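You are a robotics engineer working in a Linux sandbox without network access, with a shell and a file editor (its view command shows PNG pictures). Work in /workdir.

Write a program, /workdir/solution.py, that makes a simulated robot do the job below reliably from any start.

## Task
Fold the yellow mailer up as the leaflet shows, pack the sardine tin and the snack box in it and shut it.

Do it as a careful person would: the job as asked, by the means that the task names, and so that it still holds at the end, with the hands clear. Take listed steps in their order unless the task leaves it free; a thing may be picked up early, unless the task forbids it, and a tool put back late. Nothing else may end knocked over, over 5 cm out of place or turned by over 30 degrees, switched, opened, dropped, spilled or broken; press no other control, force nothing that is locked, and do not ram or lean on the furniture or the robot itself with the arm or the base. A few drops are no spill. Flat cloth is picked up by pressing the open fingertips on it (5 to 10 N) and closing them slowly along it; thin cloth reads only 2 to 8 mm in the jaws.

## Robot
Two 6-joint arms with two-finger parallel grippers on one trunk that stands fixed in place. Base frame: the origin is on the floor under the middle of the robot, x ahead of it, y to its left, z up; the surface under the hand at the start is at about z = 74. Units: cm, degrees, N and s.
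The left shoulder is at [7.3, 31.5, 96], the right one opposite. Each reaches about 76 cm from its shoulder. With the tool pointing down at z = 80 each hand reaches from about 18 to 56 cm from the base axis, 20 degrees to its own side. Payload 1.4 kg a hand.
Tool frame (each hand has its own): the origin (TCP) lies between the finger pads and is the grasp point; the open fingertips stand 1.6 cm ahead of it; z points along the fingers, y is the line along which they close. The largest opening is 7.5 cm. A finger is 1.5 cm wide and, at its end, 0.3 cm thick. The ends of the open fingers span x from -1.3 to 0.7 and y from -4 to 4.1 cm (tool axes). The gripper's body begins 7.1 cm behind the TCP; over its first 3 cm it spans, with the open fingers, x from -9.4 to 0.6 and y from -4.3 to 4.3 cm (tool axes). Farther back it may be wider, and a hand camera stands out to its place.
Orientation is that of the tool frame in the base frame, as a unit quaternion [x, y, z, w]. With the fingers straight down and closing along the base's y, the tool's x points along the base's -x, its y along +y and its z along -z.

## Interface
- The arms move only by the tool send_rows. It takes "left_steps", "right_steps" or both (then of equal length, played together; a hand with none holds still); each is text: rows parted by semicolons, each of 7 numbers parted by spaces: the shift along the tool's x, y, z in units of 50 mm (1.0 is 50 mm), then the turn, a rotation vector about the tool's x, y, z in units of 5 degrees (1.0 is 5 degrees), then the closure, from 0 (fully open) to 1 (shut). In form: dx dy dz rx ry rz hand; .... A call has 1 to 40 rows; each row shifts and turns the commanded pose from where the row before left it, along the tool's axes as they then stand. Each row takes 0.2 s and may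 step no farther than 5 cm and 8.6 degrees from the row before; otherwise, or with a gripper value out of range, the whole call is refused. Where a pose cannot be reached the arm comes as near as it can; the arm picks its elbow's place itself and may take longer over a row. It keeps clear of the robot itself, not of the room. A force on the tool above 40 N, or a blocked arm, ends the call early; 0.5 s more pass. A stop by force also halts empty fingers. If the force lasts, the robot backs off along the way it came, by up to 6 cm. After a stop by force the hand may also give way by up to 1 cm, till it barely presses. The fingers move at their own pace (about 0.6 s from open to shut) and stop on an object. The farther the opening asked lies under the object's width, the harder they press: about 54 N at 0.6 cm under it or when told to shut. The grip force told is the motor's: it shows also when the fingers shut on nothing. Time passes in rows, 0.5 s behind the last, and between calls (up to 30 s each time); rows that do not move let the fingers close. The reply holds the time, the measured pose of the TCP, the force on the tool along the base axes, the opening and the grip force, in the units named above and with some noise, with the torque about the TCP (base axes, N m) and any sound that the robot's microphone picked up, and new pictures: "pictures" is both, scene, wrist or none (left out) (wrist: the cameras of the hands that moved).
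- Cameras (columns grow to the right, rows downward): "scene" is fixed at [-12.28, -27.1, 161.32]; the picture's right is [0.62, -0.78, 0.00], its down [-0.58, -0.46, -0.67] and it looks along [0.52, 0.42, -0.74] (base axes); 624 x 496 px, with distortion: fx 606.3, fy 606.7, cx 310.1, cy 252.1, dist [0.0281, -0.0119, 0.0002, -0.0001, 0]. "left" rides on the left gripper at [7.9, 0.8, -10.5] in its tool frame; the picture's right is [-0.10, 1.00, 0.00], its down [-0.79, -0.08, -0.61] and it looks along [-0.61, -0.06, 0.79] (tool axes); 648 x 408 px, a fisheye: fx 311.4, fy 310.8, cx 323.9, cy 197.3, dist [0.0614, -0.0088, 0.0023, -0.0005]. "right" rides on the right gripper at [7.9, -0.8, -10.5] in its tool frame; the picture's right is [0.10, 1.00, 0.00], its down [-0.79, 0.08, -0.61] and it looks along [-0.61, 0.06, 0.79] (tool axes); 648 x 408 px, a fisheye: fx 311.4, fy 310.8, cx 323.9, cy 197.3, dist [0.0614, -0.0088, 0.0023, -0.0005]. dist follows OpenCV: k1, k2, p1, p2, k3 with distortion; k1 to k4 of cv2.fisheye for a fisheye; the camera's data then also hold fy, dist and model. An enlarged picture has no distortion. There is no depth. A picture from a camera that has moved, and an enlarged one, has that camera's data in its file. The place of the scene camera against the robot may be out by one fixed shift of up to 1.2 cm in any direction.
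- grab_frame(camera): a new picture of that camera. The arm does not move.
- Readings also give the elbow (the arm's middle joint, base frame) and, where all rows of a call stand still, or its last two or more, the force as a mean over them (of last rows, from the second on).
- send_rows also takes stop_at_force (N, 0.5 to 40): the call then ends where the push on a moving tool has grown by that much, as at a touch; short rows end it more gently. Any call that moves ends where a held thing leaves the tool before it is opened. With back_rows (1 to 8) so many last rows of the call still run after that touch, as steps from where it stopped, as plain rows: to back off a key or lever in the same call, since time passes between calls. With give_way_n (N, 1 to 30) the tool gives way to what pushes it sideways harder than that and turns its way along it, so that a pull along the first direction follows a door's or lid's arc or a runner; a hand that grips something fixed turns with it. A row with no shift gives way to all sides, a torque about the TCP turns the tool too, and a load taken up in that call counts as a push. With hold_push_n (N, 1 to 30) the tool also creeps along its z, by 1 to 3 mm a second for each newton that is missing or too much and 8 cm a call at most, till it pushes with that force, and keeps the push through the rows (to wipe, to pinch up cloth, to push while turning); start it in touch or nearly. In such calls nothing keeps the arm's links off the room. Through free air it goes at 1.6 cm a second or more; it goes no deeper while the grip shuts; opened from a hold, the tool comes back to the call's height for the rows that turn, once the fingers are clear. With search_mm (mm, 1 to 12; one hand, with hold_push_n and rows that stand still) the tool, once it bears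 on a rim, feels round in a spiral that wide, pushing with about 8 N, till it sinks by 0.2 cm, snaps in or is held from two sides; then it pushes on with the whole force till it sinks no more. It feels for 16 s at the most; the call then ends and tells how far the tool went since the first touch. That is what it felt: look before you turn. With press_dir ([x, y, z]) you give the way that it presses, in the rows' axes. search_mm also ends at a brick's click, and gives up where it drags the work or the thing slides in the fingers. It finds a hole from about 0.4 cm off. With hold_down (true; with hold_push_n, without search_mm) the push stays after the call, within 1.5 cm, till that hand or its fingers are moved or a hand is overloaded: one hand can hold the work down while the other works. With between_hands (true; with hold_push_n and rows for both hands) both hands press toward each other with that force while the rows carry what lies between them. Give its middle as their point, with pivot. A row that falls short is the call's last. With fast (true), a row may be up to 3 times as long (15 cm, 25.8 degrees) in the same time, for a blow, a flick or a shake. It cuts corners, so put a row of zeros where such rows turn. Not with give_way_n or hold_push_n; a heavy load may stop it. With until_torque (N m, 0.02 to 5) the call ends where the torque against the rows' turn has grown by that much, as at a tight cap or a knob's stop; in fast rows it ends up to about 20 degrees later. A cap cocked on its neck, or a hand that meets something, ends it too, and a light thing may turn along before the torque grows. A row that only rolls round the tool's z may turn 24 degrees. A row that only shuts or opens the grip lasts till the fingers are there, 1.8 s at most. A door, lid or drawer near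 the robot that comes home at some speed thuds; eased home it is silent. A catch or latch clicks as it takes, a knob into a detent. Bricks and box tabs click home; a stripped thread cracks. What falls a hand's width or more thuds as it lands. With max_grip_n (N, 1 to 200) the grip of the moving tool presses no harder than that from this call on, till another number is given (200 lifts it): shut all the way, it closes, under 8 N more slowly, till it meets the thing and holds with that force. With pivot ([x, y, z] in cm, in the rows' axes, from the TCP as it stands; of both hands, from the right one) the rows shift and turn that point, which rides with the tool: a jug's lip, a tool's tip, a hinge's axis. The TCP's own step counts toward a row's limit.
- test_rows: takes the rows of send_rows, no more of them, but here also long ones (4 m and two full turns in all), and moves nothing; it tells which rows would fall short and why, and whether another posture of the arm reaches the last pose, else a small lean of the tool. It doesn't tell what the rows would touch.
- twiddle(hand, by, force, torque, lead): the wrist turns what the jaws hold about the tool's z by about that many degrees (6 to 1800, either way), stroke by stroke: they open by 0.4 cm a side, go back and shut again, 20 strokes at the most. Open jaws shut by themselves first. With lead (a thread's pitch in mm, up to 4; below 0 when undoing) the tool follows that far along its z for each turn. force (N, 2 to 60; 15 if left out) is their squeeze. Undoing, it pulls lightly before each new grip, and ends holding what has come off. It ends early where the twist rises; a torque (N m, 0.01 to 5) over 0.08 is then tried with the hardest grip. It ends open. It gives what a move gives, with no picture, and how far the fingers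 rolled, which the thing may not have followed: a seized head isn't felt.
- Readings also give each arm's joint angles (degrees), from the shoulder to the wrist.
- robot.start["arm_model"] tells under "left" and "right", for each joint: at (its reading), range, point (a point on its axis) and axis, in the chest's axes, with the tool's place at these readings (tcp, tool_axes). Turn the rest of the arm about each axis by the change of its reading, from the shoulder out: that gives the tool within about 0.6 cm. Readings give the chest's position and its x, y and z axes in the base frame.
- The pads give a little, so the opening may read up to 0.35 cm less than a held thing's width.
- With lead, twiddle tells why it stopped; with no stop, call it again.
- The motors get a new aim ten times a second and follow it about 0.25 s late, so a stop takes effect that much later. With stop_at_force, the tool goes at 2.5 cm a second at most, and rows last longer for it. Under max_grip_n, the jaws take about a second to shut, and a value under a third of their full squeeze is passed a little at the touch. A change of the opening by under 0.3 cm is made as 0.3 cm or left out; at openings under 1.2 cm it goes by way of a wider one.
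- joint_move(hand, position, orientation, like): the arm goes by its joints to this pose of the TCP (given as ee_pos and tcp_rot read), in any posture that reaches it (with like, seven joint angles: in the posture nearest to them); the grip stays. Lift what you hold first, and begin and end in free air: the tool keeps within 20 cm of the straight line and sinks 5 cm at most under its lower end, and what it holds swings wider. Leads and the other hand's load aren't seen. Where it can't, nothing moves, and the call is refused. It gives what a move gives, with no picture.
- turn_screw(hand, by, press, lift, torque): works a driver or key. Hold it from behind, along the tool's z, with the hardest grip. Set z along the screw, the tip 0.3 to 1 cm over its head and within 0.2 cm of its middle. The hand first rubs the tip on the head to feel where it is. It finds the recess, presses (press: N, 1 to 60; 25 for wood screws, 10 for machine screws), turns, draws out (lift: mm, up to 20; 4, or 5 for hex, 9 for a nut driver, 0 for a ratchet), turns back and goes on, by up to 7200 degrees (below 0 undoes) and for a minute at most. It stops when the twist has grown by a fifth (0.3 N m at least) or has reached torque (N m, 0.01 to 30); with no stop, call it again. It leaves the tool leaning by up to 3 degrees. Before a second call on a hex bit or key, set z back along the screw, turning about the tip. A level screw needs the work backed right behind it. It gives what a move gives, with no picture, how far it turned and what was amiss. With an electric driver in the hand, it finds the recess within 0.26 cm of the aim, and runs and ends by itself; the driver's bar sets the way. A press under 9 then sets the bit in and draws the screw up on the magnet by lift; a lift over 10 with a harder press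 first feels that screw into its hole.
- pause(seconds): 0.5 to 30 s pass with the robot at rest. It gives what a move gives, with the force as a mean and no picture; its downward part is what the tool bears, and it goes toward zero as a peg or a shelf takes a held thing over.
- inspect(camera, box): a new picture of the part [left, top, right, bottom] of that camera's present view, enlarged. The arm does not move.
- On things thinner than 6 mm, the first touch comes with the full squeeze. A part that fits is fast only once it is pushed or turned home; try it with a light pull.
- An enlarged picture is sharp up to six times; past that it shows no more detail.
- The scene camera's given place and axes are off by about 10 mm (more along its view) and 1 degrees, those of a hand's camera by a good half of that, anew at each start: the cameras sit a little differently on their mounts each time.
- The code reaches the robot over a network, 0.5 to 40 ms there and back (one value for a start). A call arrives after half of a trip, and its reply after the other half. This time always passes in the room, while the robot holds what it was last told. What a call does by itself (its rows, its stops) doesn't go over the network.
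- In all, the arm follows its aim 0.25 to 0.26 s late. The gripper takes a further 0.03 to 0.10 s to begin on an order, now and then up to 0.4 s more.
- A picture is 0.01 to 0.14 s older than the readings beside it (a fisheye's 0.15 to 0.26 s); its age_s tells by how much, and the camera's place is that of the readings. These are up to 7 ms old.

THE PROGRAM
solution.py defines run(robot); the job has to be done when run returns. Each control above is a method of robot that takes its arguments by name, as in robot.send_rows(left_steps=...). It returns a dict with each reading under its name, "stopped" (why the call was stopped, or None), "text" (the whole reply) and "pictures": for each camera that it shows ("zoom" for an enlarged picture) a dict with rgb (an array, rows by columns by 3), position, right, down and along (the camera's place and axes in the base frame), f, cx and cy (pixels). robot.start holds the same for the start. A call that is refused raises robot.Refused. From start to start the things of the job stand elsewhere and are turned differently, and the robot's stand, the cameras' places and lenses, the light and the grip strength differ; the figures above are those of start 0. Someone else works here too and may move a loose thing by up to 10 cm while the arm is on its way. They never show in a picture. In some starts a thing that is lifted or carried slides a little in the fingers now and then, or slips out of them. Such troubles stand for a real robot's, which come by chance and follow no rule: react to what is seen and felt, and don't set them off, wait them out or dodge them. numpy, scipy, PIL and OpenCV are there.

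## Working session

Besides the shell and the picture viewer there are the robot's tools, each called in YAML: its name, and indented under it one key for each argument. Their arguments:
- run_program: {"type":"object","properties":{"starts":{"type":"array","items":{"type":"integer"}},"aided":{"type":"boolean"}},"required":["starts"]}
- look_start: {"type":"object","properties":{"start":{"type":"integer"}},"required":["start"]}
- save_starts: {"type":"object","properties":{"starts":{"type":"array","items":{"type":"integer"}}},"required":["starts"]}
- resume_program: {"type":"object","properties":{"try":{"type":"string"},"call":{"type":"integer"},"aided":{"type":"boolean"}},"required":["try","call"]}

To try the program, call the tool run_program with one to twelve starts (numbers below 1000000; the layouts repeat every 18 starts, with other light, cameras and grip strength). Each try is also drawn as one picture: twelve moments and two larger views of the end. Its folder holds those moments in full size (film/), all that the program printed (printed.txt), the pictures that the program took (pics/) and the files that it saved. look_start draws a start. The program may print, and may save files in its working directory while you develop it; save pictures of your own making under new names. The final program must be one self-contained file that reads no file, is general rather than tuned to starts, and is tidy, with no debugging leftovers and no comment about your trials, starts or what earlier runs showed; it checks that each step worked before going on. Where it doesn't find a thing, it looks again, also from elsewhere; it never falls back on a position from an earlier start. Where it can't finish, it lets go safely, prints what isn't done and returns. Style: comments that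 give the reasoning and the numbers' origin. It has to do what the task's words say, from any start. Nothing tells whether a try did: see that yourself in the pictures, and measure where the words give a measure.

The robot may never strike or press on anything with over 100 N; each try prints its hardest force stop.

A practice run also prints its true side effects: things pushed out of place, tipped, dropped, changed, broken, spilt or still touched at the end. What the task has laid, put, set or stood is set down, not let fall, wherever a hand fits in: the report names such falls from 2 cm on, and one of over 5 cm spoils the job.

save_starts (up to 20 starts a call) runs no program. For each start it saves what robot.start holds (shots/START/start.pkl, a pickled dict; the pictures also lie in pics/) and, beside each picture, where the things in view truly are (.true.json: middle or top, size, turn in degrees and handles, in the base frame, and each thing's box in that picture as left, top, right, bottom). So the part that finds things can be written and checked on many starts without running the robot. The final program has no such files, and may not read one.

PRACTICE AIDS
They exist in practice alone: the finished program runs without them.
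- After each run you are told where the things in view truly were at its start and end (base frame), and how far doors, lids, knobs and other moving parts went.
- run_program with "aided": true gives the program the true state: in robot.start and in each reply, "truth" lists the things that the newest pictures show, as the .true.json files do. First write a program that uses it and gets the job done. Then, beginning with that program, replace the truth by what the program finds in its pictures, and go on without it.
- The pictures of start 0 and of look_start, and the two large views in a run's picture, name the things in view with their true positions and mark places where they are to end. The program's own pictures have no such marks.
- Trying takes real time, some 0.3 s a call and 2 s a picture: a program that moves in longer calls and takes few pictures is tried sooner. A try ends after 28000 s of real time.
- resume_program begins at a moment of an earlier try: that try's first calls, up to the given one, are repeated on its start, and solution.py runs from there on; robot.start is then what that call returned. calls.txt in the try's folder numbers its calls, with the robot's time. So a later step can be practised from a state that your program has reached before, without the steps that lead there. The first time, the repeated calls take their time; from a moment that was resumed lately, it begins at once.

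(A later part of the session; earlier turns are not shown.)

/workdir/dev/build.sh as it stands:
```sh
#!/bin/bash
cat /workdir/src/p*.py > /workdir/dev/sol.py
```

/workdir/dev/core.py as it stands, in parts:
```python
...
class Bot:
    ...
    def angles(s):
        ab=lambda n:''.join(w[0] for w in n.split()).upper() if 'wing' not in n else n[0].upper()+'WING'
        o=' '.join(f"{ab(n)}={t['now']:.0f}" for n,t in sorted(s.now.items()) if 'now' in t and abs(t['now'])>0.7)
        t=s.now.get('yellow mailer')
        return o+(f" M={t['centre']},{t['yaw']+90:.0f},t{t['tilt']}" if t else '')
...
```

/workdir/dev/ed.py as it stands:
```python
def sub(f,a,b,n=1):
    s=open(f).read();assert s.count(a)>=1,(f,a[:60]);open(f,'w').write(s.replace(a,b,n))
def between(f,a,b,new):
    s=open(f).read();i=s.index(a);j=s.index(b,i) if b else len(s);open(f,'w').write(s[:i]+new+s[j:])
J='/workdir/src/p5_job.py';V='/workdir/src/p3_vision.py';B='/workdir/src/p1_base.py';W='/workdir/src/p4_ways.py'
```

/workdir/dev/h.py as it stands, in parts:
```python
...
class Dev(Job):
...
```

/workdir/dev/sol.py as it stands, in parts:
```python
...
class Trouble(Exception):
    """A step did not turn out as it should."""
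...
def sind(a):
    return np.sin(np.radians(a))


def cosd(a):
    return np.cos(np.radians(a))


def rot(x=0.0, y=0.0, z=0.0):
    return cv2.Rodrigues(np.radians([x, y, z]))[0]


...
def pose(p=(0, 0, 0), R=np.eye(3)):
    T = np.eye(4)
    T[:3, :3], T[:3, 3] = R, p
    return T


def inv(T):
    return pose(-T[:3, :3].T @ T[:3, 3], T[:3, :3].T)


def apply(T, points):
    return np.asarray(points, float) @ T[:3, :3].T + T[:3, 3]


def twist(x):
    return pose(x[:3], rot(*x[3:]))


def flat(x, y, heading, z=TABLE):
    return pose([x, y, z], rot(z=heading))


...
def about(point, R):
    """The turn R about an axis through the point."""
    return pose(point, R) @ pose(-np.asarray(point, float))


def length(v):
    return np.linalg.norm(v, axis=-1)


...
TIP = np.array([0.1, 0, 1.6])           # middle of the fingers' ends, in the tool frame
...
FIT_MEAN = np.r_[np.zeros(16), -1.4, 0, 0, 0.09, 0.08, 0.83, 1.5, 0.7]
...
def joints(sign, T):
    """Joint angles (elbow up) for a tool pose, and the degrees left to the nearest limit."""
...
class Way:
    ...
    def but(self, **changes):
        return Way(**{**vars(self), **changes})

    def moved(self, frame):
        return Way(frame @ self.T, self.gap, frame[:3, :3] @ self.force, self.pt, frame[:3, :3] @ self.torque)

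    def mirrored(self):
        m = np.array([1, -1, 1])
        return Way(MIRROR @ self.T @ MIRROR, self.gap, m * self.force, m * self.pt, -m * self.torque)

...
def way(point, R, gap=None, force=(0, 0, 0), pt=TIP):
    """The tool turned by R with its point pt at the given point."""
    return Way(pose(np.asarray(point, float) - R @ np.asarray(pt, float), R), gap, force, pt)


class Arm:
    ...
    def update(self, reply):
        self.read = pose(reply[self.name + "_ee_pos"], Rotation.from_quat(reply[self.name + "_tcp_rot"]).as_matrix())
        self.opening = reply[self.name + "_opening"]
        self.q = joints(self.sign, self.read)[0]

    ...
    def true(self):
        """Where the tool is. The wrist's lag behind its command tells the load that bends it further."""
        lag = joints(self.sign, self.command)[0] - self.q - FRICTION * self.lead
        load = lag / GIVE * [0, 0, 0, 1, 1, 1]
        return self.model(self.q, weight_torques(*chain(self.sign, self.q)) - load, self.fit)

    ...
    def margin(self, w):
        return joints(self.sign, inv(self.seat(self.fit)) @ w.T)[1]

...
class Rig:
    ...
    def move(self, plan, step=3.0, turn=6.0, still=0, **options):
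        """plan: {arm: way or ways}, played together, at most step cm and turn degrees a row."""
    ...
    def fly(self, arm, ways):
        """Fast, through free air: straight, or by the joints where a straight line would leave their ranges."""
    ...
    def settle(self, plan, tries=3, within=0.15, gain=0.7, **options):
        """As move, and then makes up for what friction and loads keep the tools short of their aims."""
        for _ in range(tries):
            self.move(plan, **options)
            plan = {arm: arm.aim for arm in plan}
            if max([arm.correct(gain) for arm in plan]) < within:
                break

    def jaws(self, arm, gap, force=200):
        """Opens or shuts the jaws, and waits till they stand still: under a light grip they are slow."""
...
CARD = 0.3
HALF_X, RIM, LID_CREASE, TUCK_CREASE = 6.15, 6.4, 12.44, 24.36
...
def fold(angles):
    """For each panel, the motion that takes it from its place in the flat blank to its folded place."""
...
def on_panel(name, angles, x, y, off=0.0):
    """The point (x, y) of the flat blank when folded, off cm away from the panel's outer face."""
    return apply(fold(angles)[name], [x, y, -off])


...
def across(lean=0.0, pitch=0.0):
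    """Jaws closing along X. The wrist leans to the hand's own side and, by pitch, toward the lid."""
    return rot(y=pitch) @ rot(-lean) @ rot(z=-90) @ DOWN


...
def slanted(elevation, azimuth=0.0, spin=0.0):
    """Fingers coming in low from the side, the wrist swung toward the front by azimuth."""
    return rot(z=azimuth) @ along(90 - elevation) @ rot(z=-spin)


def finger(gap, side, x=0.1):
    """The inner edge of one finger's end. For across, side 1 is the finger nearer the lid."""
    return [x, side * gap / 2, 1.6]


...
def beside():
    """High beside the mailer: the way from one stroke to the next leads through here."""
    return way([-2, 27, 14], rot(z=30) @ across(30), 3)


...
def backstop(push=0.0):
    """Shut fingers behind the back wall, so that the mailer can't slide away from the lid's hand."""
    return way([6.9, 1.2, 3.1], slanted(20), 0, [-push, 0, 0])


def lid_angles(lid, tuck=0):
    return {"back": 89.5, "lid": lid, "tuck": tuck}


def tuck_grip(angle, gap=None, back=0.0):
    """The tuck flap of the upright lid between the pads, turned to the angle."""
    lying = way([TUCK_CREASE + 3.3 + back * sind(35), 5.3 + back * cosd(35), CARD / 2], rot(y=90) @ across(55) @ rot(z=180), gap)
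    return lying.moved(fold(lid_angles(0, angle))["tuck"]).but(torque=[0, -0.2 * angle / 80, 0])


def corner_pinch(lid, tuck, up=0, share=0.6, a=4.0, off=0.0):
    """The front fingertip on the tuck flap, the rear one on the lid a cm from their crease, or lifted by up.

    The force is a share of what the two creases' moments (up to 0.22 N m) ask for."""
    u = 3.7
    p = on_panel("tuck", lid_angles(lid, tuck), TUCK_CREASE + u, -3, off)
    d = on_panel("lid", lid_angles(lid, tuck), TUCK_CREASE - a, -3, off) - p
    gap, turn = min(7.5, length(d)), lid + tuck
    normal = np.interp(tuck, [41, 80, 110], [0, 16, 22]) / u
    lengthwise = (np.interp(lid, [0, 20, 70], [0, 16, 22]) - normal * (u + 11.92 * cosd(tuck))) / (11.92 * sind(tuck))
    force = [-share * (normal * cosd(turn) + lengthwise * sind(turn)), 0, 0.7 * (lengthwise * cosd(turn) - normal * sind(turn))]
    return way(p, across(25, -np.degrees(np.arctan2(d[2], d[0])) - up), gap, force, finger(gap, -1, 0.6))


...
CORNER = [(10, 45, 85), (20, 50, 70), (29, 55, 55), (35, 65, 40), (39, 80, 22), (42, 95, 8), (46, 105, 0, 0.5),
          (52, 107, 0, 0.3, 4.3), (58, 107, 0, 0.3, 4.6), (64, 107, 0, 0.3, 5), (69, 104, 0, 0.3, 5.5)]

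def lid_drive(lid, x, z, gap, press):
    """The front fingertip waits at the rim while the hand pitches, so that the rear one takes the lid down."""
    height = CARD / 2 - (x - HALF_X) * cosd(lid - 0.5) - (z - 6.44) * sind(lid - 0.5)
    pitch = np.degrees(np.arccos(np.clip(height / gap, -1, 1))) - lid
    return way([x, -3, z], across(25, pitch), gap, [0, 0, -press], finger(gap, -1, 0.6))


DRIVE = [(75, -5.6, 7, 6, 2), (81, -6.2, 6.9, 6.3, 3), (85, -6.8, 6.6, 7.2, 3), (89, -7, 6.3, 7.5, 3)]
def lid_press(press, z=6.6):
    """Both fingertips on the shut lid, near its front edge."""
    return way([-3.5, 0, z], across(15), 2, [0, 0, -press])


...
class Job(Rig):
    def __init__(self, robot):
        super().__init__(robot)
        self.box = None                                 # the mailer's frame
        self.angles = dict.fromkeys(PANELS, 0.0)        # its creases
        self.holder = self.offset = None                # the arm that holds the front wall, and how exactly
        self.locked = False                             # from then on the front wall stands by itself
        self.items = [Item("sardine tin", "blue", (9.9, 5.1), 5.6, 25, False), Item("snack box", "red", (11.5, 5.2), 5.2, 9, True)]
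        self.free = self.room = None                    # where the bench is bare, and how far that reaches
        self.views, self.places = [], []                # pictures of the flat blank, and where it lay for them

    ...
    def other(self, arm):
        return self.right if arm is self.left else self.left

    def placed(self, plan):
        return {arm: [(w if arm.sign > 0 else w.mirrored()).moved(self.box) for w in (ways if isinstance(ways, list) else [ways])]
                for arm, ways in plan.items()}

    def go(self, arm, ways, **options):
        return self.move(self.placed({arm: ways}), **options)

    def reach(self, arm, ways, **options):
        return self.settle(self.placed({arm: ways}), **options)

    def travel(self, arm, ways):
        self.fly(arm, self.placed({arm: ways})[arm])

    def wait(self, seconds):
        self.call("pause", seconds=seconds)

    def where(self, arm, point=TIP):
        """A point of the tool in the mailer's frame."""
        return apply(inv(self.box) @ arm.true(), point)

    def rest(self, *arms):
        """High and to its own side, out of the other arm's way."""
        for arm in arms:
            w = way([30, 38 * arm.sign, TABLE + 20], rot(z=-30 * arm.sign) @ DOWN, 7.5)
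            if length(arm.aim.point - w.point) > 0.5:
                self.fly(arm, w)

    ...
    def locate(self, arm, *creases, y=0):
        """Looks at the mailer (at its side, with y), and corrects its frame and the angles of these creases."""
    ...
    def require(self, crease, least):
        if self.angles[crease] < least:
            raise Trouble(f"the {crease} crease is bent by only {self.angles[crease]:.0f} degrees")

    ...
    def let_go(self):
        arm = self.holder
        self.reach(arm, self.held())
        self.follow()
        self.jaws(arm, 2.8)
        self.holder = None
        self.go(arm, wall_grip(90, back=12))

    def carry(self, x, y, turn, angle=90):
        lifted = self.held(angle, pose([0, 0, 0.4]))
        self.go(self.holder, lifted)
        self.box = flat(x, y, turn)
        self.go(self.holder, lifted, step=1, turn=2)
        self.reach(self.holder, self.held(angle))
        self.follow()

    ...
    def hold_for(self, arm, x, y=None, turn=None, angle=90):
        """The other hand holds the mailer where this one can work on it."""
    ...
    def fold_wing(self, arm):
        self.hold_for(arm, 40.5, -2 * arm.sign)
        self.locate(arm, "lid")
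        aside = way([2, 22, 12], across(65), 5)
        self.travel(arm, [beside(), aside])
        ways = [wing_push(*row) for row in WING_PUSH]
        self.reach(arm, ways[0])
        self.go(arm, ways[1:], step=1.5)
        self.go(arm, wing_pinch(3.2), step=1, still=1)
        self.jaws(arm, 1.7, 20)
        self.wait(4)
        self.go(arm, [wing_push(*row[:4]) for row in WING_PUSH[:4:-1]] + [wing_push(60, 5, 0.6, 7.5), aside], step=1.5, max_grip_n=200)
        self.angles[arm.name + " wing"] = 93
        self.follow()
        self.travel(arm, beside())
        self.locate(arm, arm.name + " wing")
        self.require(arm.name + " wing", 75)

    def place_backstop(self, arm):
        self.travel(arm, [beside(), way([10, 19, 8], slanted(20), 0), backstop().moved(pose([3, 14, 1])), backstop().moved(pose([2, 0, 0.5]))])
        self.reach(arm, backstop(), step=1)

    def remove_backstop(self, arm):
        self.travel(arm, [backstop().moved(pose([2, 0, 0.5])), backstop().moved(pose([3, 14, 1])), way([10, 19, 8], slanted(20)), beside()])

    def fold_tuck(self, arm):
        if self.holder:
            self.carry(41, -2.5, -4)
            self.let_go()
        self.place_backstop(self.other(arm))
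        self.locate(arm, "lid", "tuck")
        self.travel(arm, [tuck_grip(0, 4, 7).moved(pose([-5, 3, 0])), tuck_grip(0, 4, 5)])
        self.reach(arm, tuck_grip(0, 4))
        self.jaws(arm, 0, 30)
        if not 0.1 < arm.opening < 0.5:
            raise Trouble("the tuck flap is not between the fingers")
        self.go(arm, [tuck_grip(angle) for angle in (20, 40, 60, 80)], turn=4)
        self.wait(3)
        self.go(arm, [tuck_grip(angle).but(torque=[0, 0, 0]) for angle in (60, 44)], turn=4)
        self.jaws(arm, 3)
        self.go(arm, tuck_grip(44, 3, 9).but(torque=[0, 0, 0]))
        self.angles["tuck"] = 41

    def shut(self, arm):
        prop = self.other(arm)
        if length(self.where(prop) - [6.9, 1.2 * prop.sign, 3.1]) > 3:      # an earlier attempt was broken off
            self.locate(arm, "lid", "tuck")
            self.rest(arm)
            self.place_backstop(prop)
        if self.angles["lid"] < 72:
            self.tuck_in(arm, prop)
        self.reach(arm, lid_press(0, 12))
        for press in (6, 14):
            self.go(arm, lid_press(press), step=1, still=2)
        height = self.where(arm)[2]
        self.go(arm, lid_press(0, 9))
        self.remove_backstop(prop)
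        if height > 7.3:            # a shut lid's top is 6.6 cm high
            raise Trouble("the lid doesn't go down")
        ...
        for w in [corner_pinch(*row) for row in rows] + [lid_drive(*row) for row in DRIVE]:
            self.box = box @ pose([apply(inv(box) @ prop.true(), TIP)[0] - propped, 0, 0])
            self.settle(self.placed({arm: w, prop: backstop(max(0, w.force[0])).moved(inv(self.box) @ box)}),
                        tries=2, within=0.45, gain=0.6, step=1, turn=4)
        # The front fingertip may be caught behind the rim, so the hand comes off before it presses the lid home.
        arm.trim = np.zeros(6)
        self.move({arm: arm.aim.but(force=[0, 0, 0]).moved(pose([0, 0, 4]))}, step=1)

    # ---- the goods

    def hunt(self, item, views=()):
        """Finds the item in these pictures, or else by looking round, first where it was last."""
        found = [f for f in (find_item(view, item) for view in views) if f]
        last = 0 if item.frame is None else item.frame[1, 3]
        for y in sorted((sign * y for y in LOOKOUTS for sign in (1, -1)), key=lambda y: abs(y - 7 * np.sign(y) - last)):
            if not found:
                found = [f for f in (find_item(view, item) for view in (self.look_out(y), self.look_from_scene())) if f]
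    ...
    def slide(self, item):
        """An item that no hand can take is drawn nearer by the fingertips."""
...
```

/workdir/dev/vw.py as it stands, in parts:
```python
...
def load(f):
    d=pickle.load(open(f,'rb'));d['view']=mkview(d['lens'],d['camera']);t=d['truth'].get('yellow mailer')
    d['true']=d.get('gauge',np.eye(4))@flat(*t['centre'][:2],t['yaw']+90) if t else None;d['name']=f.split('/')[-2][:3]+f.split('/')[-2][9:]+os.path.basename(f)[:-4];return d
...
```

```bash
cd /workdir && cat > /tmp/a.py <<'E'
from vw import *
def grip(L,T,phi,flip,u=3.3,y=6.5):
    w=way([TUCK_CREASE+u,y,CARD/2],rot(y=90)@across(90-phi)@rot(z=flip),0)
    return w.moved(fold(lid_angles(L,T))['tuck'])
seat=pose([6,30,92])@twist(FIT_MEAN[12:18])@pose([-6,-30,-92])
states=[(0,0),(0,40),(-8,80),(-15,100),(0,100),(-25,70),(20,60),(40,60),(54,42),(54,62)]
print(states)
for bx in [(41,-2.5,-4),(44,-6,-15),(44,-6,-30)]:
  print(bx)
  for flip in (180,0):
    for phi in (0,10,20,35,50,70):
        r=[joints(1,inv(seat)@flat(*bx)@grip(L,T,phi,flip).T) for L,T in states]
        print('  ',flip,phi,np.round([m for q,m in r]).astype(int), r[3][0][3:].round(), r[-1][0][3:].round())
E
dev/py /tmp/a.py
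```

```text
[(0, 0), (0, 40), (-8, 80), (-15, 100), (0, 100), (-25, 70), (20, 60), (40, 60), (54, 42), (54, 62)]
(41, -2.5, -4)
   180 0 [-59 -25   4   4   5 -20   5   1  -6  -6] [-65. -84. -98.] [-94. -81. -67.]
   180 10 [ -5   8  14  14   7  11  15 -11 -16 -29] [-65. -74. -93.] [-117.  -72.  -79.]
   180 20 [ 10  15  23  20  -1  17  13 -20 -24 -41] [-68. -63. -92.] [-129.  -61.  -82.]
   180 35 [ 15  17  23  14 -11  19   9 -32 -36 -55] [-74. -46. -92.] [-143.  -42.  -83.]
   180 50 [ 14  16  22   9 -19  18   7 -43 -48 -66] [-79. -26. -92.] [-154.  -20.  -81.]
   180 70 [ 10  11  20   7 -27  13   9 -51 -54 -74] [-81.   5. -93.] [-162.   15.  -75.]
   0 0 [  5   6   6   6   1   5  -2 -19 -27 -30] [-79. -82.  82.] [-118.  -79.  114.]
   0 10 [ 11  16  18  10  -9  15   3 -31 -37 -49] [-78. -70.  86.] [-137.  -66.  105.]
   0 20 [ 20  27  25   7 -16  27   2 -39 -45 -58] [-81. -57.  87.] [-146.  -50.  103.]
   0 35 [ 32  47  27   5 -23  45   3 -47 -52 -66] [-83. -34.  87.] [-154.  -24.  104.]
   0 50 [ 18  50  30   5 -26  47   7 -48 -51 -67] [-83. -10.  86.] [-155.    2.  107.]
   0 70 [ -9  55  37  12 -23  51  18 -41 -40 -65] [-76.  21.  85.] [-153.   33.  114.]
(44, -6, -15)
   180 0 [-20 -42 -51 -39 -23 -46 -40 -35 -38 -38] [ -87.  -90. -157.] [-126.  -90. -116.]
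   180 10 [  5   7   8   8   8   8   8  -1  -3 -25] [-46. -80. -92.] [-113.  -80.  -93.]
   180 20 [  2  18  18  18  12  18  18  -6  -8 -31] [-52. -70. -91.] [-119.  -70.  -91.]
   180 35 [ -6  26  27  27   3  26  24 -16 -18 -40] [-60. -54. -91.] [-128.  -53.  -89.]
   180 50 [-19  24  26  22  -5  24  19 -25 -28 -49] [-66. -36. -91.] [-137.  -34.  -87.]
   180 70 [-40  19  23  17 -13  20  17 -35 -37 -58] [-71.  -8. -92.] [-146.   -4.  -83.]
   0 0 [-19 -30 -33 -31 -37 -21 -42 -49 -52 -51] [-119.  -90.   27.] [-139.  -89.   73.]
   0 10 [ -1   9   9  10   1   9  10 -18 -21 -40] [-64. -78.  87.] [-128.  -78.   93.]
   0 20 [-10  20  22  21  -4  20  17 -23 -26 -45] [-67. -66.  88.] [-133.  -65.   95.]
   0 35 [-25  38  33  17 -10  37  15 -31 -34 -52] [-71. -46.  88.] [-140.  -43.   97.]
   0 50 [-42  41  34  15 -14  39  14 -35 -38 -56] [-73. -24.  88.] [-144.  -18.   99.]
   0 70 [-67  46  37  18 -14  44  20 -33 -34 -56] [-70.   6.  87.] [-144.   14.  104.]
(44, -6, -30)
   180 0 [-126 -134 -154 -168 -138 -185  -98  -73  -71  -71] [165. -78.  87.] [159. -76. 117.]
   180 10 [-112  -90 -107 -135 -102 -132  -64  -89  -79  -98] [153. -87.  73.] [186. -82. 149.]
   180 20 [-97 -27   6   5   4 -59   4 -28 -26 -60] [-27. -83. -83.] [-148.  -81. -147.]
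   180 35 [-87  26  20  20   8  -1  18 -12 -10 -43] [-45. -68. -88.] [-131.  -69. -112.]
   180 50 [-84  40  33  29   2  36  32 -17 -17 -45] [-55. -52. -89.] [-133.  -53. -101.]
   180 70 [-87  33  30  24  -7  32  24 -26 -28 -51] [-64. -27. -90.] [-139.  -28.  -95.]
   0 0 [-126  -82  -78  -80  -75 -120  -76  -54  -46  -48] [164. -77. -94.] [136. -73. -63.]
   0 10 [-117  -54  -47  -67  -95  -73  -44  -56  -44  -63] [ 155.  -87. -105.] [151. -81. -35.]
   0 20 [-102   -8    5    6  -13   -4    4  -42  -40  -76] [-49. -82.  95.] [-164.  -81.   40.]
   0 35 [-93  16  23  24  -7  18  23 -27 -27 -56] [-60. -64.  91.] [-144.  -65.   77.]
   0 50 [-92  25  27  22 -10  25  22 -31 -32 -55] [-66. -44.  90.] [-143.  -44.   86.]
   0 70 [-96  32  31  19 -12  32  20 -34 -36 -56] [-69. -15.  89.] [-144.  -12.   93.]
```

```bash
cd /workdir && cat > /tmp/a.py <<'E'
from vw import *
seat=pose([6,30,92])@twist(FIT_MEAN[12:18])@pose([-6,-30,-92])
def m(w,bx): return joints(1,inv(seat)@flat(*bx)@w.T)
for r in CORNER:
    w=corner_pinch(*r);print(r,'pitch',round(np.degrees(np.arctan2(-w.T[0,2],-w.T[2,2]))),round(m(w,(41,-2.5,-4))[1]))
for bx in [(41,-2.5,-4)]:
 for lean in (25,35,45):
  print('lean',lean)
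  for L,T in [(0,58),(5,66),(12,80),(17,92),(21,103),(24,113),(34,113),(44,113),(56,113),(68,113)]:
    p=on_panel('tuck',lid_angles(L,T),TUCK_CREASE+4,-3,0);d=on_panel('lid',lid_angles(L,T),TUCK_CREASE-4.5,-3,0)-p
    print(L,T,p.round(1),'natural pitch',round(-np.degrees(np.arctan2(d[2],d[0]))),[round(m(way(p,across(lean,pi),7.5,pt=finger(7.5,-1,.6)),bx)[1]) for pi in (-40,-30,-20,-10,0,10,20)])
E
dev/py /tmp/a.py
```

```text
(10, 45, 85) pitch -26 47
(20, 50, 70) pitch -23 49
(29, 55, 55) pitch -20 50
(35, 65, 40) pitch -16 49
(39, 80, 22) pitch -9 45
(42, 95, 8) pitch -5 42
(46, 105, 0, 0.5) pitch -5 46
(52, 107, 0, 0.3, 4.3) pitch -9 54
(58, 107, 0, 0.3, 4.6) pitch -13 61
(64, 107, 0, 0.3, 5) pitch -16 67
(69, 104, 0, 0.3, 5.5) pitch -17 70
lean 25
0 58 [ 3.  -3.  20.6] natural pitch 63 [61, 50, 33, -1, -34, -65, -94]
5 66 [ 1.5 -3.  19.8] natural pitch 55 [62, 54, 39, 13, -19, -50, -79]
12 80 [-0.2 -3.  18.2] natural pitch 41 [63, 59, 45, 29, 1, -30, -59]
17 92 [-1.  -3.  16.7] natural pitch 31 [64, 62, 49, 34, 13, -18, -47]
21 103 [-1.4 -3.  15.5] natural pitch 22 [64, 65, 52, 38, 21, -10, -40]
24 113 [-1.4 -3.  14.6] natural pitch 15 [64, 66, 54, 40, 24, -7, -37]
34 113 [-2.7 -3.  13.1] natural pitch 5 [65, 67, 58, 45, 30, 8, -22]
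44 113 [-3.7 -3.  11.5] natural pitch -5 [62, 68, 62, 50, 36, 20, -9]
56 113 [-4.6 -3.   9.3] natural pitch -17 [58, 67, 67, 55, 42, 27, 3]
68 113 [-4.9 -3.   7. ] natural pitch -29 [56, 65, 71, 60, 47, 32, 11]
lean 35
0 58 [ 3.  -3.  20.6] natural pitch 63 [58, 61, 46, 24, -8, -39, -68]
5 66 [ 1.5 -3.  19.8] natural pitch 55 [59, 62, 50, 35, 7, -24, -53]
12 80 [-0.2 -3.  18.2] natural pitch 41 [60, 63, 56, 42, 27, -3, -32]
17 92 [-1.  -3.  16.7] natural pitch 31 [61, 64, 60, 47, 32, 10, -20]
21 103 [-1.4 -3.  15.5] natural pitch 22 [61, 64, 63, 50, 36, 17, -13]
24 113 [-1.4 -3.  14.6] natural pitch 15 [61, 64, 65, 52, 38, 21, -9]
34 113 [-2.7 -3.  13.1] natural pitch 5 [57, 65, 67, 57, 44, 29, 6]
44 113 [-3.7 -3.  11.5] natural pitch -5 [54, 62, 68, 61, 49, 35, 18]
56 113 [-4.6 -3.   9.3] natural pitch -17 [50, 59, 68, 66, 54, 41, 26]
68 113 [-4.9 -3.   7. ] natural pitch -29 [48, 56, 65, 66, 59, 46, 31]
lean 45
0 58 [ 3.  -3.  20.6] natural pitch 63 [57, 60, 58, 44, 18, -12, -40]
5 66 [ 1.5 -3.  19.8] natural pitch 55 [58, 61, 60, 48, 34, 4, -24]
12 80 [-0.2 -3.  18.2] natural pitch 41 [59, 62, 60, 55, 41, 26, -2]
17 92 [-1.  -3.  16.7] natural pitch 31 [58, 62, 61, 55, 46, 32, 10]
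21 103 [-1.4 -3.  15.5] natural pitch 22 [56, 63, 61, 55, 49, 36, 17]
24 113 [-1.4 -3.  14.6] natural pitch 15 [55, 63, 61, 55, 50, 38, 20]
34 113 [-2.7 -3.  13.1] natural pitch 5 [51, 59, 62, 56, 50, 44, 29]
44 113 [-3.7 -3.  11.5] natural pitch -5 [47, 56, 62, 56, 51, 45, 35]
56 113 [-4.6 -3.   9.3] natural pitch -17 [44, 52, 61, 57, 51, 45, 40]
68 113 [-4.9 -3.   7. ] natural pitch -29 [42, 50, 58, 57, 51, 45, 40]
```

```bash
cd /workdir && grep -n "TROUBLE" runs/075_start19/log.txt; cat > /tmp/a.py <<'E'
from vw import *
def m(w,bx,sign=-1):
    seat=pose([6,30*sign,92])@twist(FIT_MEAN[12:18])@pose([-6,-30*sign,-92])
    return joints(sign,inv(seat)@flat(*bx)@(w if sign>0 else w.mirrored()).T)[1]
for el in (20,26):
  ws=[way([10,19,8],slanted(el),0),way([9.9,15.2,4.1],slanted(el),0),way([6.9,1.2,3.1],slanted(el),0)]
  for x,y in [(41,-2.5),(37,-2.5),(45,-2.5),(41,3),(41,-8)]:
    print(el,x,y,[round(min(m(w,(x,y,h)) for w in ws)) for h in range(-30,31,5)])
E
dev/py /tmp/a.py; cat > /tmp/b.py <<'E'
import pickle,glob,re
for f in sorted(glob.glob('/workdir/runs/0[67]*/log.txt')):
    for l in open(f):
        if l.startswith('ROOM'): print(f[14:28],l.strip())
E
python3 /tmp/b.py; python3 - <<'E'
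import json,numpy as np,glob
for n in range(18):
    S={}
    for f in glob.glob(f'/workdir/shots/{n}/pics/*.true.json'):
        for t in json.load(open(f))['things']:
            if not t['name'].startswith(('yellow mailer','sardine','snack box')) and 'centre' in t:
                c=t['centre'];
                if c[0]<68 and abs(c[1])<58: S[(round(c[0]),round(c[1]))]=(t['name'][:9],round(max(t['size'][:2])),round(t['size'][2]))
    print(n,sorted(S.items(),key=lambda k:abs(k[0][1]))[:4])
E
```

```text
136:TROUBLE raise the front wall | stopped in row 11 (left hand): the force on the tool passed its limit at 40 N (the readings are from after the ['raise_front_wall:1111', 'go:883']
573:TROUBLE shut the lid | the lid crease is bent by only 57 degrees ['shut:1321', 'require:990']
626:TROUBLE shut the lid | the lid crease is bent by only 56 degrees ['shut:1321', 'require:990']
679:TROUBLE shut the lid | the lid crease is bent by only 58 degrees ['shut:1321', 'require:990']
687:TROUBLE shut the lid | an arm could not go on ['shut:1307', 'place_backstop:1278']
696:TROUBLE shut the lid | an arm could not go on ['shut:1307', 'place_backstop:1278']
20 41 -2.5 [20, 19, 19, 18, 18, 17, -9, -35, -68, -99, -128, -155, -181]
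20 37 -2.5 [20, 19, 18, 19, 18, 18, 9, -12, -29, -59, -88, -115, -141]
20 45 -2.5 [21, 20, 19, 18, 18, 2, -37, -73, -107, -139, -168, -195, -221]
20 41 3 [26, 23, 21, 19, 18, 18, 18, -15, -53, -89, -122, -153, -182]
20 41 -8 [19, 19, 18, 19, 11, -8, -24, -55, -84, -111, -137, -161, -183]
26 41 -2.5 [26, 25, 25, 24, 24, 24, 5, -23, -56, -87, -116, -143, -169]
26 37 -2.5 [26, 25, 24, 24, 24, 24, 17, 1, -17, -47, -76, -103, -129]
26 45 -2.5 [27, 26, 25, 24, 24, 10, -27, -62, -95, -127, -156, -183, -209]
26 41 3 [31, 28, 27, 25, 24, 24, 24, -6, -43, -77, -110, -141, -170]
26 41 -8 [25, 25, 24, 24, 19, 4, -17, -43, -72, -99, -125, -149, -172]
063_start15/lo ROOM {'far': np.float64(94.0), 'left': np.float64(75.0), 'right': np.float64(-44.0)}
063_start4/log ROOM {'far': np.float64(81.0), 'left': np.float64(63.0), 'right': np.float64(-56.0)}
064_start15/lo ROOM {'far': 77, 'left': 58, 'right': -39}
064_start4/log ROOM {'far': 71, 'left': 44, 'right': -44}
066_start15/lo ROOM {'far': 74, 'left': 54, 'right': -38}
068_start1/log ROOM {'far': 65, 'left': 39, 'right': -43}
068_start11/lo ROOM {'far': 71, 'left': 47, 'right': -32}
068_start4/log ROOM {'far': 67, 'left': 34, 'right': -44}
068_start5/log ROOM {'far': 70, 'left': 23, 'right': -53}
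073_start0/log ROOM {'far': 66, 'left': 51, 'right': -31}
073_start1/log ROOM {'far': 65, 'left': 39, 'right': -43}
073_start2/log ROOM {'far': 63, 'left': 40, 'right': -42}
073_start5/log ROOM {'far': 70, 'left': 23, 'right': -53}
073_start5/log ROOM {'far': 68, 'left': 21, 'right': -54}
073_start5/log ROOM {'far': 68, 'left': 21, 'right': -55}
073_start5/log ROOM {'far': 68, 'left': 21, 'right': -55}
073_start6/log ROOM {'far': 71, 'left': 34, 'right': -43}
073_start7/log ROOM {'far': 69, 'left': 45, 'right': -39}
075_start19/lo ROOM {'far': 65, 'left': 38, 'right': -43}
075_start23/lo ROOM {'far': 69, 'left': 29, 'right': -52}
0 [((57, -44), ('bag clip ', 5, 10)), ((49, -46), ('drying sa', 5, 10)), ((65, -46), ('jar label', 5, 10)), ((45, 53), ('saltine s', 5, 9))]
1 [((45, 43), ('saltine s', 5, 9)), ((54, 43), ('salsa jar', 5, 8)), ((63, 43), ('tomato pa', 5, 9)), ((45, 52), ('tomato pa', 5, 9))]
2 [((45, 43), ('saltine s', 5, 9)), ((54, 43), ('salsa jar', 5, 8)), ((63, 43), ('tomato pa', 5, 9)), ((45, 52), ('tomato pa', 5, 9))]
3 [((45, 43), ('saltine s', 5, 9)), ((54, 43), ('salsa jar', 5, 8)), ((63, 43), ('tomato pa', 5, 9)), ((45, 52), ('tomato pa', 5, 9))]
4 [((45, 38), ('saltine s', 5, 9)), ((54, 38), ('salsa jar', 5, 8)), ((45, 47), ('tomato pa', 5, 9)), ((54, 47), ('saltine s', 5, 9))]
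5 [((50, 33), ('saltine s', 5, 9)), ((50, 42), ('tomato pa', 5, 9)), ((59, 42), ('saltine s', 5, 9))]
6 [((62, -54), ('bag clip ', 5, 10)), ((54, -56), ('drying sa', 5, 10))]
7 [((45, 48), ('saltine s', 5, 9)), ((54, 48), ('salsa jar', 5, 8)), ((57, -48), ('bag clip ', 5, 10)), ((49, -51), ('drying sa', 5, 10))]
8 [((57, -44), ('bag clip ', 5, 10)), ((49, -46), ('drying sa', 5, 10)), ((45, 53), ('saltine s', 5, 9)), ((54, 53), ('salsa jar', 5, 8))]
9 []
10 [((45, 48), ('saltine s', 5, 9)), ((54, 48), ('salsa jar', 5, 8)), ((57, -48), ('bag clip ', 5, 10)), ((63, 48), ('tomato pa', 5, 9))]
11 [((45, 53), ('saltine s', 5, 9)), ((54, 53), ('salsa jar', 5, 8))]
12 [((45, 43), ('saltine s', 5, 9)), ((49, -56), ('drying sa', 5, 10))]
13 []
14 []
15 [((50, 48), ('saltine s', 5, 9)), ((59, 48), ('salsa jar', 5, 8)), ((68, 48), ('tomato pa', 5, 9)), ((54, -51), ('drying sa', 5, 10))]
16 [((45, 48), ('saltine s', 5, 9)), ((57, -48), ('bag clip ', 5, 10)), ((54, 48), ('salsa jar', 5, 8)), ((63, 48), ('tomato pa', 5, 9))]
17 [((62, -48), ('bag clip ', 5, 10)), ((54, -51), ('drying sa', 5, 10))]
```

```bash
cd /workdir && cp dev/sol.py bak/sol075.py && cat > /tmp/e.py <<'E'
from ed import *
between(W,'def corner_pinch(','def lid_drive(','''HINGE = np.array([6.2, 0, 6.44])        # a point of the lid's crease


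def on_tuck(lid, tuck, u=4.1, off=0.0):
    return on_panel("tuck", lid_angles(lid, tuck), TUCK_CREASE + u, -3, off)


def tuck_push(lid, tuck, pitch, gap, off=0.0):
    """The front fingertip alone on the tuck flap, with most of the force that both creases (up to 0.22 N m) ask for."""
    normal = np.interp(tuck, [41, 80, 110], [0, 16, 22]) / 4.1
    lengthwise = (np.interp(lid, [0, 20, 70], [0, 16, 22]) - normal * (4.1 + 11.92 * cosd(tuck))) / (11.92 * sind(tuck))
    force = rot(y=-lid - tuck) @ [-normal, 0, lengthwise]
    return way(on_tuck(lid, tuck, off=off), across(25, pitch), gap, 0.75 * force, finger(gap, -1, 0.6))


# The lid gives way while the flap bends; along these pairs of angles the fingertip doesn't slide.
# The rear finger keeps off the lid so far: it would squeeze a blunt corner out of the jaws.
TUCK_PUSH = [(10, 45, -26, 7.5), (20, 50, -23, 7.5), (29, 56, -20, 7.5), (35, 66, -17, 7.5), (39, 80, -15, 7.2),
             (42, 94, -14, 6.8), (44, 106, -13, 6.4)]


def corner_pinch(lid, tuck):
    """The front fingertip on the tuck flap and the rear one on the lid."""
    d = on_panel("lid", lid_angles(lid, tuck), TUCK_CREASE - 4.5, -3) - on_tuck(lid, tuck)
    return way(on_tuck(lid, tuck), across(25, -np.degrees(np.arctan2(d[2], d[0]))), length(d), [1.5, 0, -2], finger(length(d), -1, 0.6))


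def edge_lift(lid, tuck, ahead=0.0, above=0.0):
    """The front finger's pad under the end of the tuck flap."""
    return way(on_tuck(lid, tuck, 5.76) + [-ahead, 0, above], across(25, -45), 7.5, pt=[0.1, -3.75, -0.2])


''')
sub(J,'''        self.hold_for(arm, 40.5, -2 * arm.sign)
''','''        self.hold_for(arm, 40.5)
''')
between(J,'    def place_backstop(','    # ---- the goods','''    def place_backstop(self, arm):
        """Its wrist can't swing far behind the mailer: one that stands turned that way is nudged straight."""
        ways = [way([10, 19, 8], slanted(20), 0), backstop().moved(pose([3, 14, 1])), backstop().moved(pose([3, 0, 0.5])), backstop()]
        for swing in range(0, 45, 3):
            path = self.placed({arm: [w.moved(about(backstop().point, rot(z=swing))) for w in ways]})[arm]
            if min(arm.margin(w) for w in path) > 8:
                break
        self.travel(arm, beside())
        self.fly(arm, path[:-1])
        self.settle({arm: path[-1]}, step=1)
        self.backstop = path

    def remove_backstop(self, arm):
        self.fly(arm, self.backstop[-2::-1])
        self.travel(arm, beside())

    def prop_mailer(self, arm):
        """The other hand becomes the backstop, and this one looks how the lid stands."""
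        prop = self.other(arm)
        if self.holder:
            self.carry(40.5, -1.5, -6)
            self.let_go()
            self.place_backstop(prop)
        elif length(self.where(prop) - backstop().mirrored().point) > 3:        # an earlier attempt was broken off
            self.locate(arm, "lid", "tuck")
            self.rest(arm)
            self.place_backstop(prop)
        self.locate(arm, "lid", "tuck")

    def fold_tuck(self, arm):
        self.prop_mailer(arm)
        self.travel(arm, [tuck_grip(0, 4, 7).moved(pose([-5, 3, 0])), tuck_grip(0, 4, 5)])
        self.reach(arm, tuck_grip(0, 4))
        self.jaws(arm, 0, 30)
        if not 0.1 < arm.opening < 0.5:
            raise Trouble("the tuck flap is not between the fingers")
        self.go(arm, [tuck_grip(angle) for angle in (20, 40, 60, 80)], turn=4)
        self.wait(3)
        self.go(arm, [tuck_grip(angle).but(torque=[0, 0, 0]) for angle in (60, 44)], turn=4)
        self.jaws(arm, 3)
        self.go(arm, tuck_grip(44, 3, 9).but(torque=[0, 0, 0]))
        self.angles["tuck"] = 41

    def shut(self, arm):
        self.prop_mailer(arm)
        if 35 < self.angles["lid"] < 72:
            self.reopen(arm)
        if self.angles["lid"] < 72:
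            self.tuck_in(arm, self.other(arm))
        self.require("lid", 72)         # with its flap outside, it springs back to about 55 degrees
        self.travel(arm, lid_press(0, 12))
        self.reach(arm, lid_press(0, 10))
        for press in (6, 14):
            self.go(arm, lid_press(press), step=1, still=2)
        height = self.where(arm)[2]
        self.go(arm, lid_press(0, 9))
        self.remove_backstop(self.other(arm))
        if height > 7.3:            # a shut lid's top is 6.6 cm high
            raise Trouble("the lid doesn't go down")
        self.angles.update(lid=90, tuck=90)
        self.locate(arm, "lid")
        self.require("lid", 79)

    def reopen(self, arm):
        """A lid that has been down gives way too readily for its flap to be bent, so it is bent back first."""
        lid, tuck = self.angles["lid"], self.angles["tuck"]
        self.travel(arm, [way([-9, 6, 22], across(25, -35), 7.5), edge_lift(lid, tuck, 2, 5)])
        self.reach(arm, edge_lift(lid, tuck, 2))
        self.go(arm, [edge_lift(a, tuck - (lid - a) / 8) for a in np.linspace(lid, -15, 6)], step=1.5)
        self.wait(5)
        self.go(arm, [edge_lift(10, tuck, 1, 1), edge_lift(20, tuck, 3, 5)])
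        self.angles["lid"] = 20
        self.locate(arm, "lid", "tuck")

    def tuck_in(self, arm, prop):
        """The flap's end passes inside the front wall only if it is bent by 105 degrees or more."""
        box, propped, stop = self.box, apply(inv(self.box) @ prop.true(), TIP)[0], prop.aim

        def push(w, **options):
            """The backstop meets the push; as far as it yields, the mailer has moved."""
            self.box = box @ pose([max(0, apply(inv(box) @ prop.true(), TIP)[0] - propped), 0, 0])
            self.settle({arm: w.moved(self.box), prop: stop.but(force=-max(0, w.force[0]) * box[:3, 0])},
                        **{"tries": 2, "within": 0.45, "gain": 0.6, "step": 1, "turn": 4, **options})

        lid, tuck = (np.clip(self.angles[name], *span) for name, span in (("lid", (0, 55)), ("tuck", (41, 80))))
        rows = [(max(a, lid), b, *rest) for a, b, *rest in TUCK_PUSH if b > tuck]
        self.travel(arm, [way([-3, 8, 26], slanted(45, 25, -30), 7.5), tuck_push(lid, tuck, -28, 7.5, 3)])
        self.reach(arm, tuck_push(lid, tuck, -28, 7.5, 1).but(force=[0, 0, 0]))
        self.angles.update(lid=50, tuck=60)         # as they spring back if this goes wrong
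        for row in rows:
            push(tuck_push(*row), tries=4 if row[1] > 70 else 2, within=0.35)
        # Wherever the fingertip lies on it, the flap is bent by 112 degrees once that is 11.2 cm from the lid's crease.
        for tuck in (107, 116, 122, 128):
            push(corner_pinch(rows[-1][0] + 1, tuck), tries=1)
            tip = self.where(arm, arm.aim.pt) - HINGE
            if tuck > 110 and length(tip[::2]) < 11.2:
                break
        # Held so, the corner swings down till the fingertip is just over the front wall.
        pinched, arm.trim = arm.aim.but(T=inv(self.box) @ arm.true()), np.zeros(6)
        for angle in np.linspace(0, np.degrees(np.arctan2(tip[2], -tip[0])) - 3, 4)[1:]:
            push(pinched.moved(about(HINGE, rot(y=-angle))))
        for row in DRIVE:
            push(lid_drive(*row))
        arm.trim = np.zeros(6)
        self.move({arm: arm.aim.but(force=[0, 0, 0]).moved(pose([0, 0, 9]))}, step=1.5)
        self.angles.update(lid=86, tuck=90)
        self.locate(arm, "lid", "tuck")

''')
sub(J,'''        self.locked = False  ''','''        self.backstop = None                            # the path by which a hand went behind the mailer
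        self.locked = False  ''')
E
PYTHONPATH=dev python3 /tmp/e.py && cat dev/dry.py && dev/py dev/dry.py 66 40 -40 | tail -40
```

```text
import sys;sys.path.insert(0,'/workdir/dev')
import sol,pickle,box as OB
from sol import *
np.set_printoptions(suppress=True,precision=1,linewidth=200)
class R: start=pickle.load(open('/workdir/shots/15/start.pkl','rb'))
rec=[];ctx=['',False]
_rows=Arm.rows_to
def rows_to(a,w):
    s=_rows(a,w);rec.append((a,w,ctx[0],ctx[1],J.box,dict(J.angles),J.other(a).aim,J.other(a).aim_q,a.aim_q,a.command));return s
Arm.rows_to=rows_to
Arm.true=lambda a:a.aim.T if hasattr(a,"aim") else a.read
SPH=np.array([[np.cos(u)*np.cos(v),np.sin(u)*np.cos(v),np.sin(v)] for u in np.arange(0,6.28,.5) for v in(-1.57,-1,-.5,0,.5,1)])
def pts(a,w,q,d=.9):
    H=apply(w.T,OB.handpts(w.gap,d)[:,:3]);_,P,_=chain(a.sign,q)
    C=[P[4],P[3],(P[3]+P[4])/2]+[P[3]+(P[2]-P[3])*t for t in(.2,.4,.6,.8,1)]
    return H,np.concatenate([c+SPH*(4 if i<3 else 3.3) for i,c in enumerate(C)])
def pandist(n,Q):
    OB.PAN['_']=(0,0,0,PANELS[n][3]);return OB.pandist('_',Q)
class Dry(Job):
    def call(s,c,**k):
        for a in s.arms: a.opening=max(.22,a.aim.gap) if a.aim.gap!=2 else (6.5 if s.angles["front"]<25 else 4.3)
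        s.clicks+=1
        for a in s.arms:
            if ctx[0].startswith('lock_side'): a.opening=.85
        return dict(text='',stopped=None)
    def move(s,plan,**k):
        f=sys._getframe(1);tr=False
        while f.f_code.co_name in('go','move','settle','jaws','reach','travel','rest','fly'): tr|=f.f_code.co_name=='fly';f=f.f_back
        ctx[:]=f'{f.f_code.co_name}:{f.f_lineno}',tr
        try: return super().move(plan,**k)
        except Trouble as e:
            print('TROUBLE',ctx[0],e,[[(joints(a.sign,w.T)[0].round().tolist()) for w in(ws if isinstance(ws,list) else [ws])] for a,ws in plan.items()])
            for a,ws in plan.items(): a.aim=(ws[-1] if isinstance(ws,list) else ws);a.aim=a.aim.but(gap=a.aim.gap if a.aim.gap is not None else 3)
            return ''
    def look(s,a): pass
    def where(s,a,p=TIP): return apply(inv(s.box)@a.aim.T,p)
    def measure(s,*a): return True
def report(lim=1.5):
    from scipy.spatial import cKDTree
    out={}
    for a,w,tag,tr,B,A,ow,oq,q,C in rec:
        H,W=pts(a,w,q);o=out.setdefault((tag,a.name[0],round(B[1,3])),{});P=np.r_[H,W]
        def note(k,v,l):
            if v<l: o[k]=round(float(min(o.get(k,99),v)),1)
        note('ik',joints(a.sign,C)[1],5)
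        Q=np.r_[apply(C,OB.handpts(w.gap,.9)[:,:3]),W];Q=Q[(Q[:,2]<88)&(np.abs(Q[:,1])<36)]
        if len(Q): note('body',Q[:,0].min(),18)
        note('other',cKDTree(np.concatenate(pts(J.other(a),ow,oq))).query(P)[0].min(),3)
        F=fold(A)
        for n in PANELS:
            if tr: note(n,pandist(n,apply(inv(B@F[n]),H)).min(),lim)
            note('W '+n,pandist(n,apply(inv(B@F[n]),W)).min(),1)
    for k,o in out.items():
        if o: print(k,o)
def sweep(sel=lambda t:True):
    Z=np.full((len(MAP_X),len(MAP_Y)),99.)
    for a,w,tag,tr,B,A,ow,oq,q,C in rec:
        if not sel(tag): continue
        P=np.concatenate(pts(a,w,q,.6));i=np.round(P[:,0]-MAP_X[0]).astype(int);j=np.clip(np.round(P[:,1]-MAP_Y[0]).astype(int),0,150);np.minimum.at(Z,(i,j),P[:,2]-TABLE)
    return Z
def setup(far=76,left=45,right=-40):
    global J
    rec.clear();J=Dry(R);J.room=dict(left=left,right=right,far=far);J.box=flat(min(40,J.farthest(50)),-2,50);J.rest(*J.arms);rec.clear();return J
if __name__=='__main__':
    J=setup(*map(float,sys.argv[1:]));[f(*a) for _,f,*a in J.steps()[4:11]];J.carry(40,-3,0);J.let_go();J.rest(*J.arms);n=len(rec);[f(*a) for _,f,*a in J.steps()[13:]];report();print(len(rec)*.2,'s')
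if __name__=='__main__' and 0:
    del rec[n:];Z=sweep()
    for x in range(72,18,-2): print(x,''.join((f'{int(max(0,z)):x}' if z<12 else '.') for z in Z[int(x-MAP_X[0]):int(x-MAP_X[0])+2,125:25:-1].min(0)))
    print('   '+''.join(f'{y:<10}' for y in range(50,-50,-10)))
('raise_front_wall:1128', 'l', -2) {'front': 1.3}
('press:1256', 'r', 2) {'body': 17.5}
('press:1256', 'l', -2) {'body': 17.5}
296.2 s
```

```bash
cd /workdir && cat > dev/exp.py <<'E'
from h import *
def run(robot):
    d=Dev(robot,load=(75,15))
    d.run(15)
E
cat solution.py; dev/build.sh
```

```text
import sys,importlib,traceback
sys.path.insert(0,'/workdir/dev')
def run(robot):
    for m in('sol','h','exp'): sys.modules.pop(m,None)
    import exp
    try: exp.run(robot)
    except Exception: open('log.txt','a').write(traceback.format_exc()[-900:])
```

resume_program:
  try: "075_start19"
  call: 612
  aided: true

```text
start 19: the program ran to its end; ended at 981 s after 82 calls; force stops 1, the hardest at 40 N; side effects: none; picture: runs/076_start19/film.png
truly, at the start (base frame, cm): yellow mailer middle [32.8, -5.6, 74.1], turned -96.0 degrees; sardine tin middle [54.8, 18.3, 75.0], turned -156.0 degrees; yellow mailer inside top [33.2, -5.7, 74.3], turned -96.0 degrees; snack box middle [62.7, -32.1, 75.0], turned -28.0 degrees; yellow mailer right wall top middle [30.9, -22.5, 74.1], turned to 0.0 degrees (shut 90.0, open 0.0); yellow mailer right inner wall middle [30.5, -25.9, 74.1], turned to 0.0 degrees (shut 90.0, open 0.0); yellow mailer right outer wall middle [31.3, -19.0, 74.1], turned to 0.0 degrees (shut 90.0, open 0.0); yellow mailer right back ear middle [40.5, -19.3, 74.1], turned to 0.0 degrees (shut 90.0, open 0.0); yellow mailer right front ear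 middle [22.3, -17.3, 74.1], turned to -0.0 degrees (shut 90.0, open 0.0); saltine stack middle [45.2, 43.2, 78.3], turned -83.0 degrees; yellow mailer right lid wing middle [49.9, -19.2, 74.1], turned to 0.0 degrees (shut 90.0, open 0.0); tomato paste can middle [45.2, 52.0, 78.3], turned -83.0 degrees; yellow mailer back wall middle [42.1, -6.7, 74.1], turned to -0.0 degrees (shut 90.0, open 0.0); yellow mailer front wall middle [23.6, -4.6, 74.1], turned to 0.0 degrees (shut 90.0, open 0.0); yellow mailer lid middle [51.1, -7.7, 74.1], turned to -0.0 degrees (shut 90.0, open 0.0); salsa jar middle [54.0, 43.2, 78.0], turned -97.0 degrees
truly, at the end (base frame, cm): saltine stack middle [45.2, 43.2, 78.3], turned -83.0 degrees; tomato paste can middle [45.2, 52.0, 78.3], turned -83.0 degrees; salsa jar middle [54.0, 43.2, 78.0], turned -97.0 degrees; yellow mailer right wall top middle [39.3, -11.7, 80.5], turned to 89.5 degrees (shut 90.0, open 0.0); drying sachet pack middle [49.2, -56.0, 79.2], turned -83.0 degrees; saltine stack middle [54.0, 52.0, 78.3], turned -97.0 degrees; yellow mailer right outer wall middle [39.2, -12.1, 77.3], turned to 89.6 degrees (shut 90.0, open 0.0); yellow mailer right inner wall middle [39.3, -11.4, 77.4], turned to 89.9 degrees (shut 90.0, open 0.0); yellow mailer left wall top middle [41.5, 8.2, 80.4], turned to 91.0 degrees (shut 90.0, open 0.0); yellow mailer left outer wall middle [41.5, 8.5, 77.3], turned to 89.6 degrees (shut 90.0, open 0.0); bag clip pack middle [57.2, -53.5, 79.2], turned -86.0 degrees; yellow mailer left inner wall middle [41.4, 7.8, 77.3], turned to 88.3 degrees (shut 90.0, open 0.0); yellow mailer left lid wing middle [41.4, 7.3, 77.9], turned to 91.7 degrees (shut 90.0, open 0.0); tomato paste can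 middle [62.8, 43.2, 78.3], turned -97.0 degrees; salsa jar middle [62.8, 52.0, 78.0], turned -83.0 degrees; yellow mailer lid middle [40.4, -1.8, 80.2], turned to 91.1 degrees (shut 90.0, open 0.0)
truly, parts that move: yellow mailer right wall top turns from 90 (shut) to 0 (open) degrees: 0 at the start, 0 to 90.4 on the way, 89.5 at the end; yellow mailer right inner wall turns from 90 (shut) to 0 (open) degrees: 0 at the start, 0 to 110.1 on the way, 89.9 at the end; yellow mailer right outer wall turns from 90 (shut) to 0 (open) degrees: 0 at the start, 0 to 90.5 on the way, 89.6 at the end; yellow mailer right back ear turns from 90 (shut) to 0 (open) degrees: 0 at the start, -12.9 to 154.7 on the way, 89.6 at the end; yellow mailer right front ear turns from 90 (shut) to 0 (open) degrees: -0 at the start, -0 to 165.1 on the way, 89.5 at the end; yellow mailer right lid wing turns from 90 (shut) to 0 (open) degrees: 0 at the start, 0 to 160.1 on the way, 95.3 at the end; yellow mailer back wall turns from 90 (shut) to 0 (open) degrees: -0 at the start, -0 to 142.1 on the way, 91.1 at the end; yellow mailer front wall turns from 90 (shut) to 0 (open) degrees: 0 at the start, 0 to 114.5 on the way, 89.3 at the end
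```

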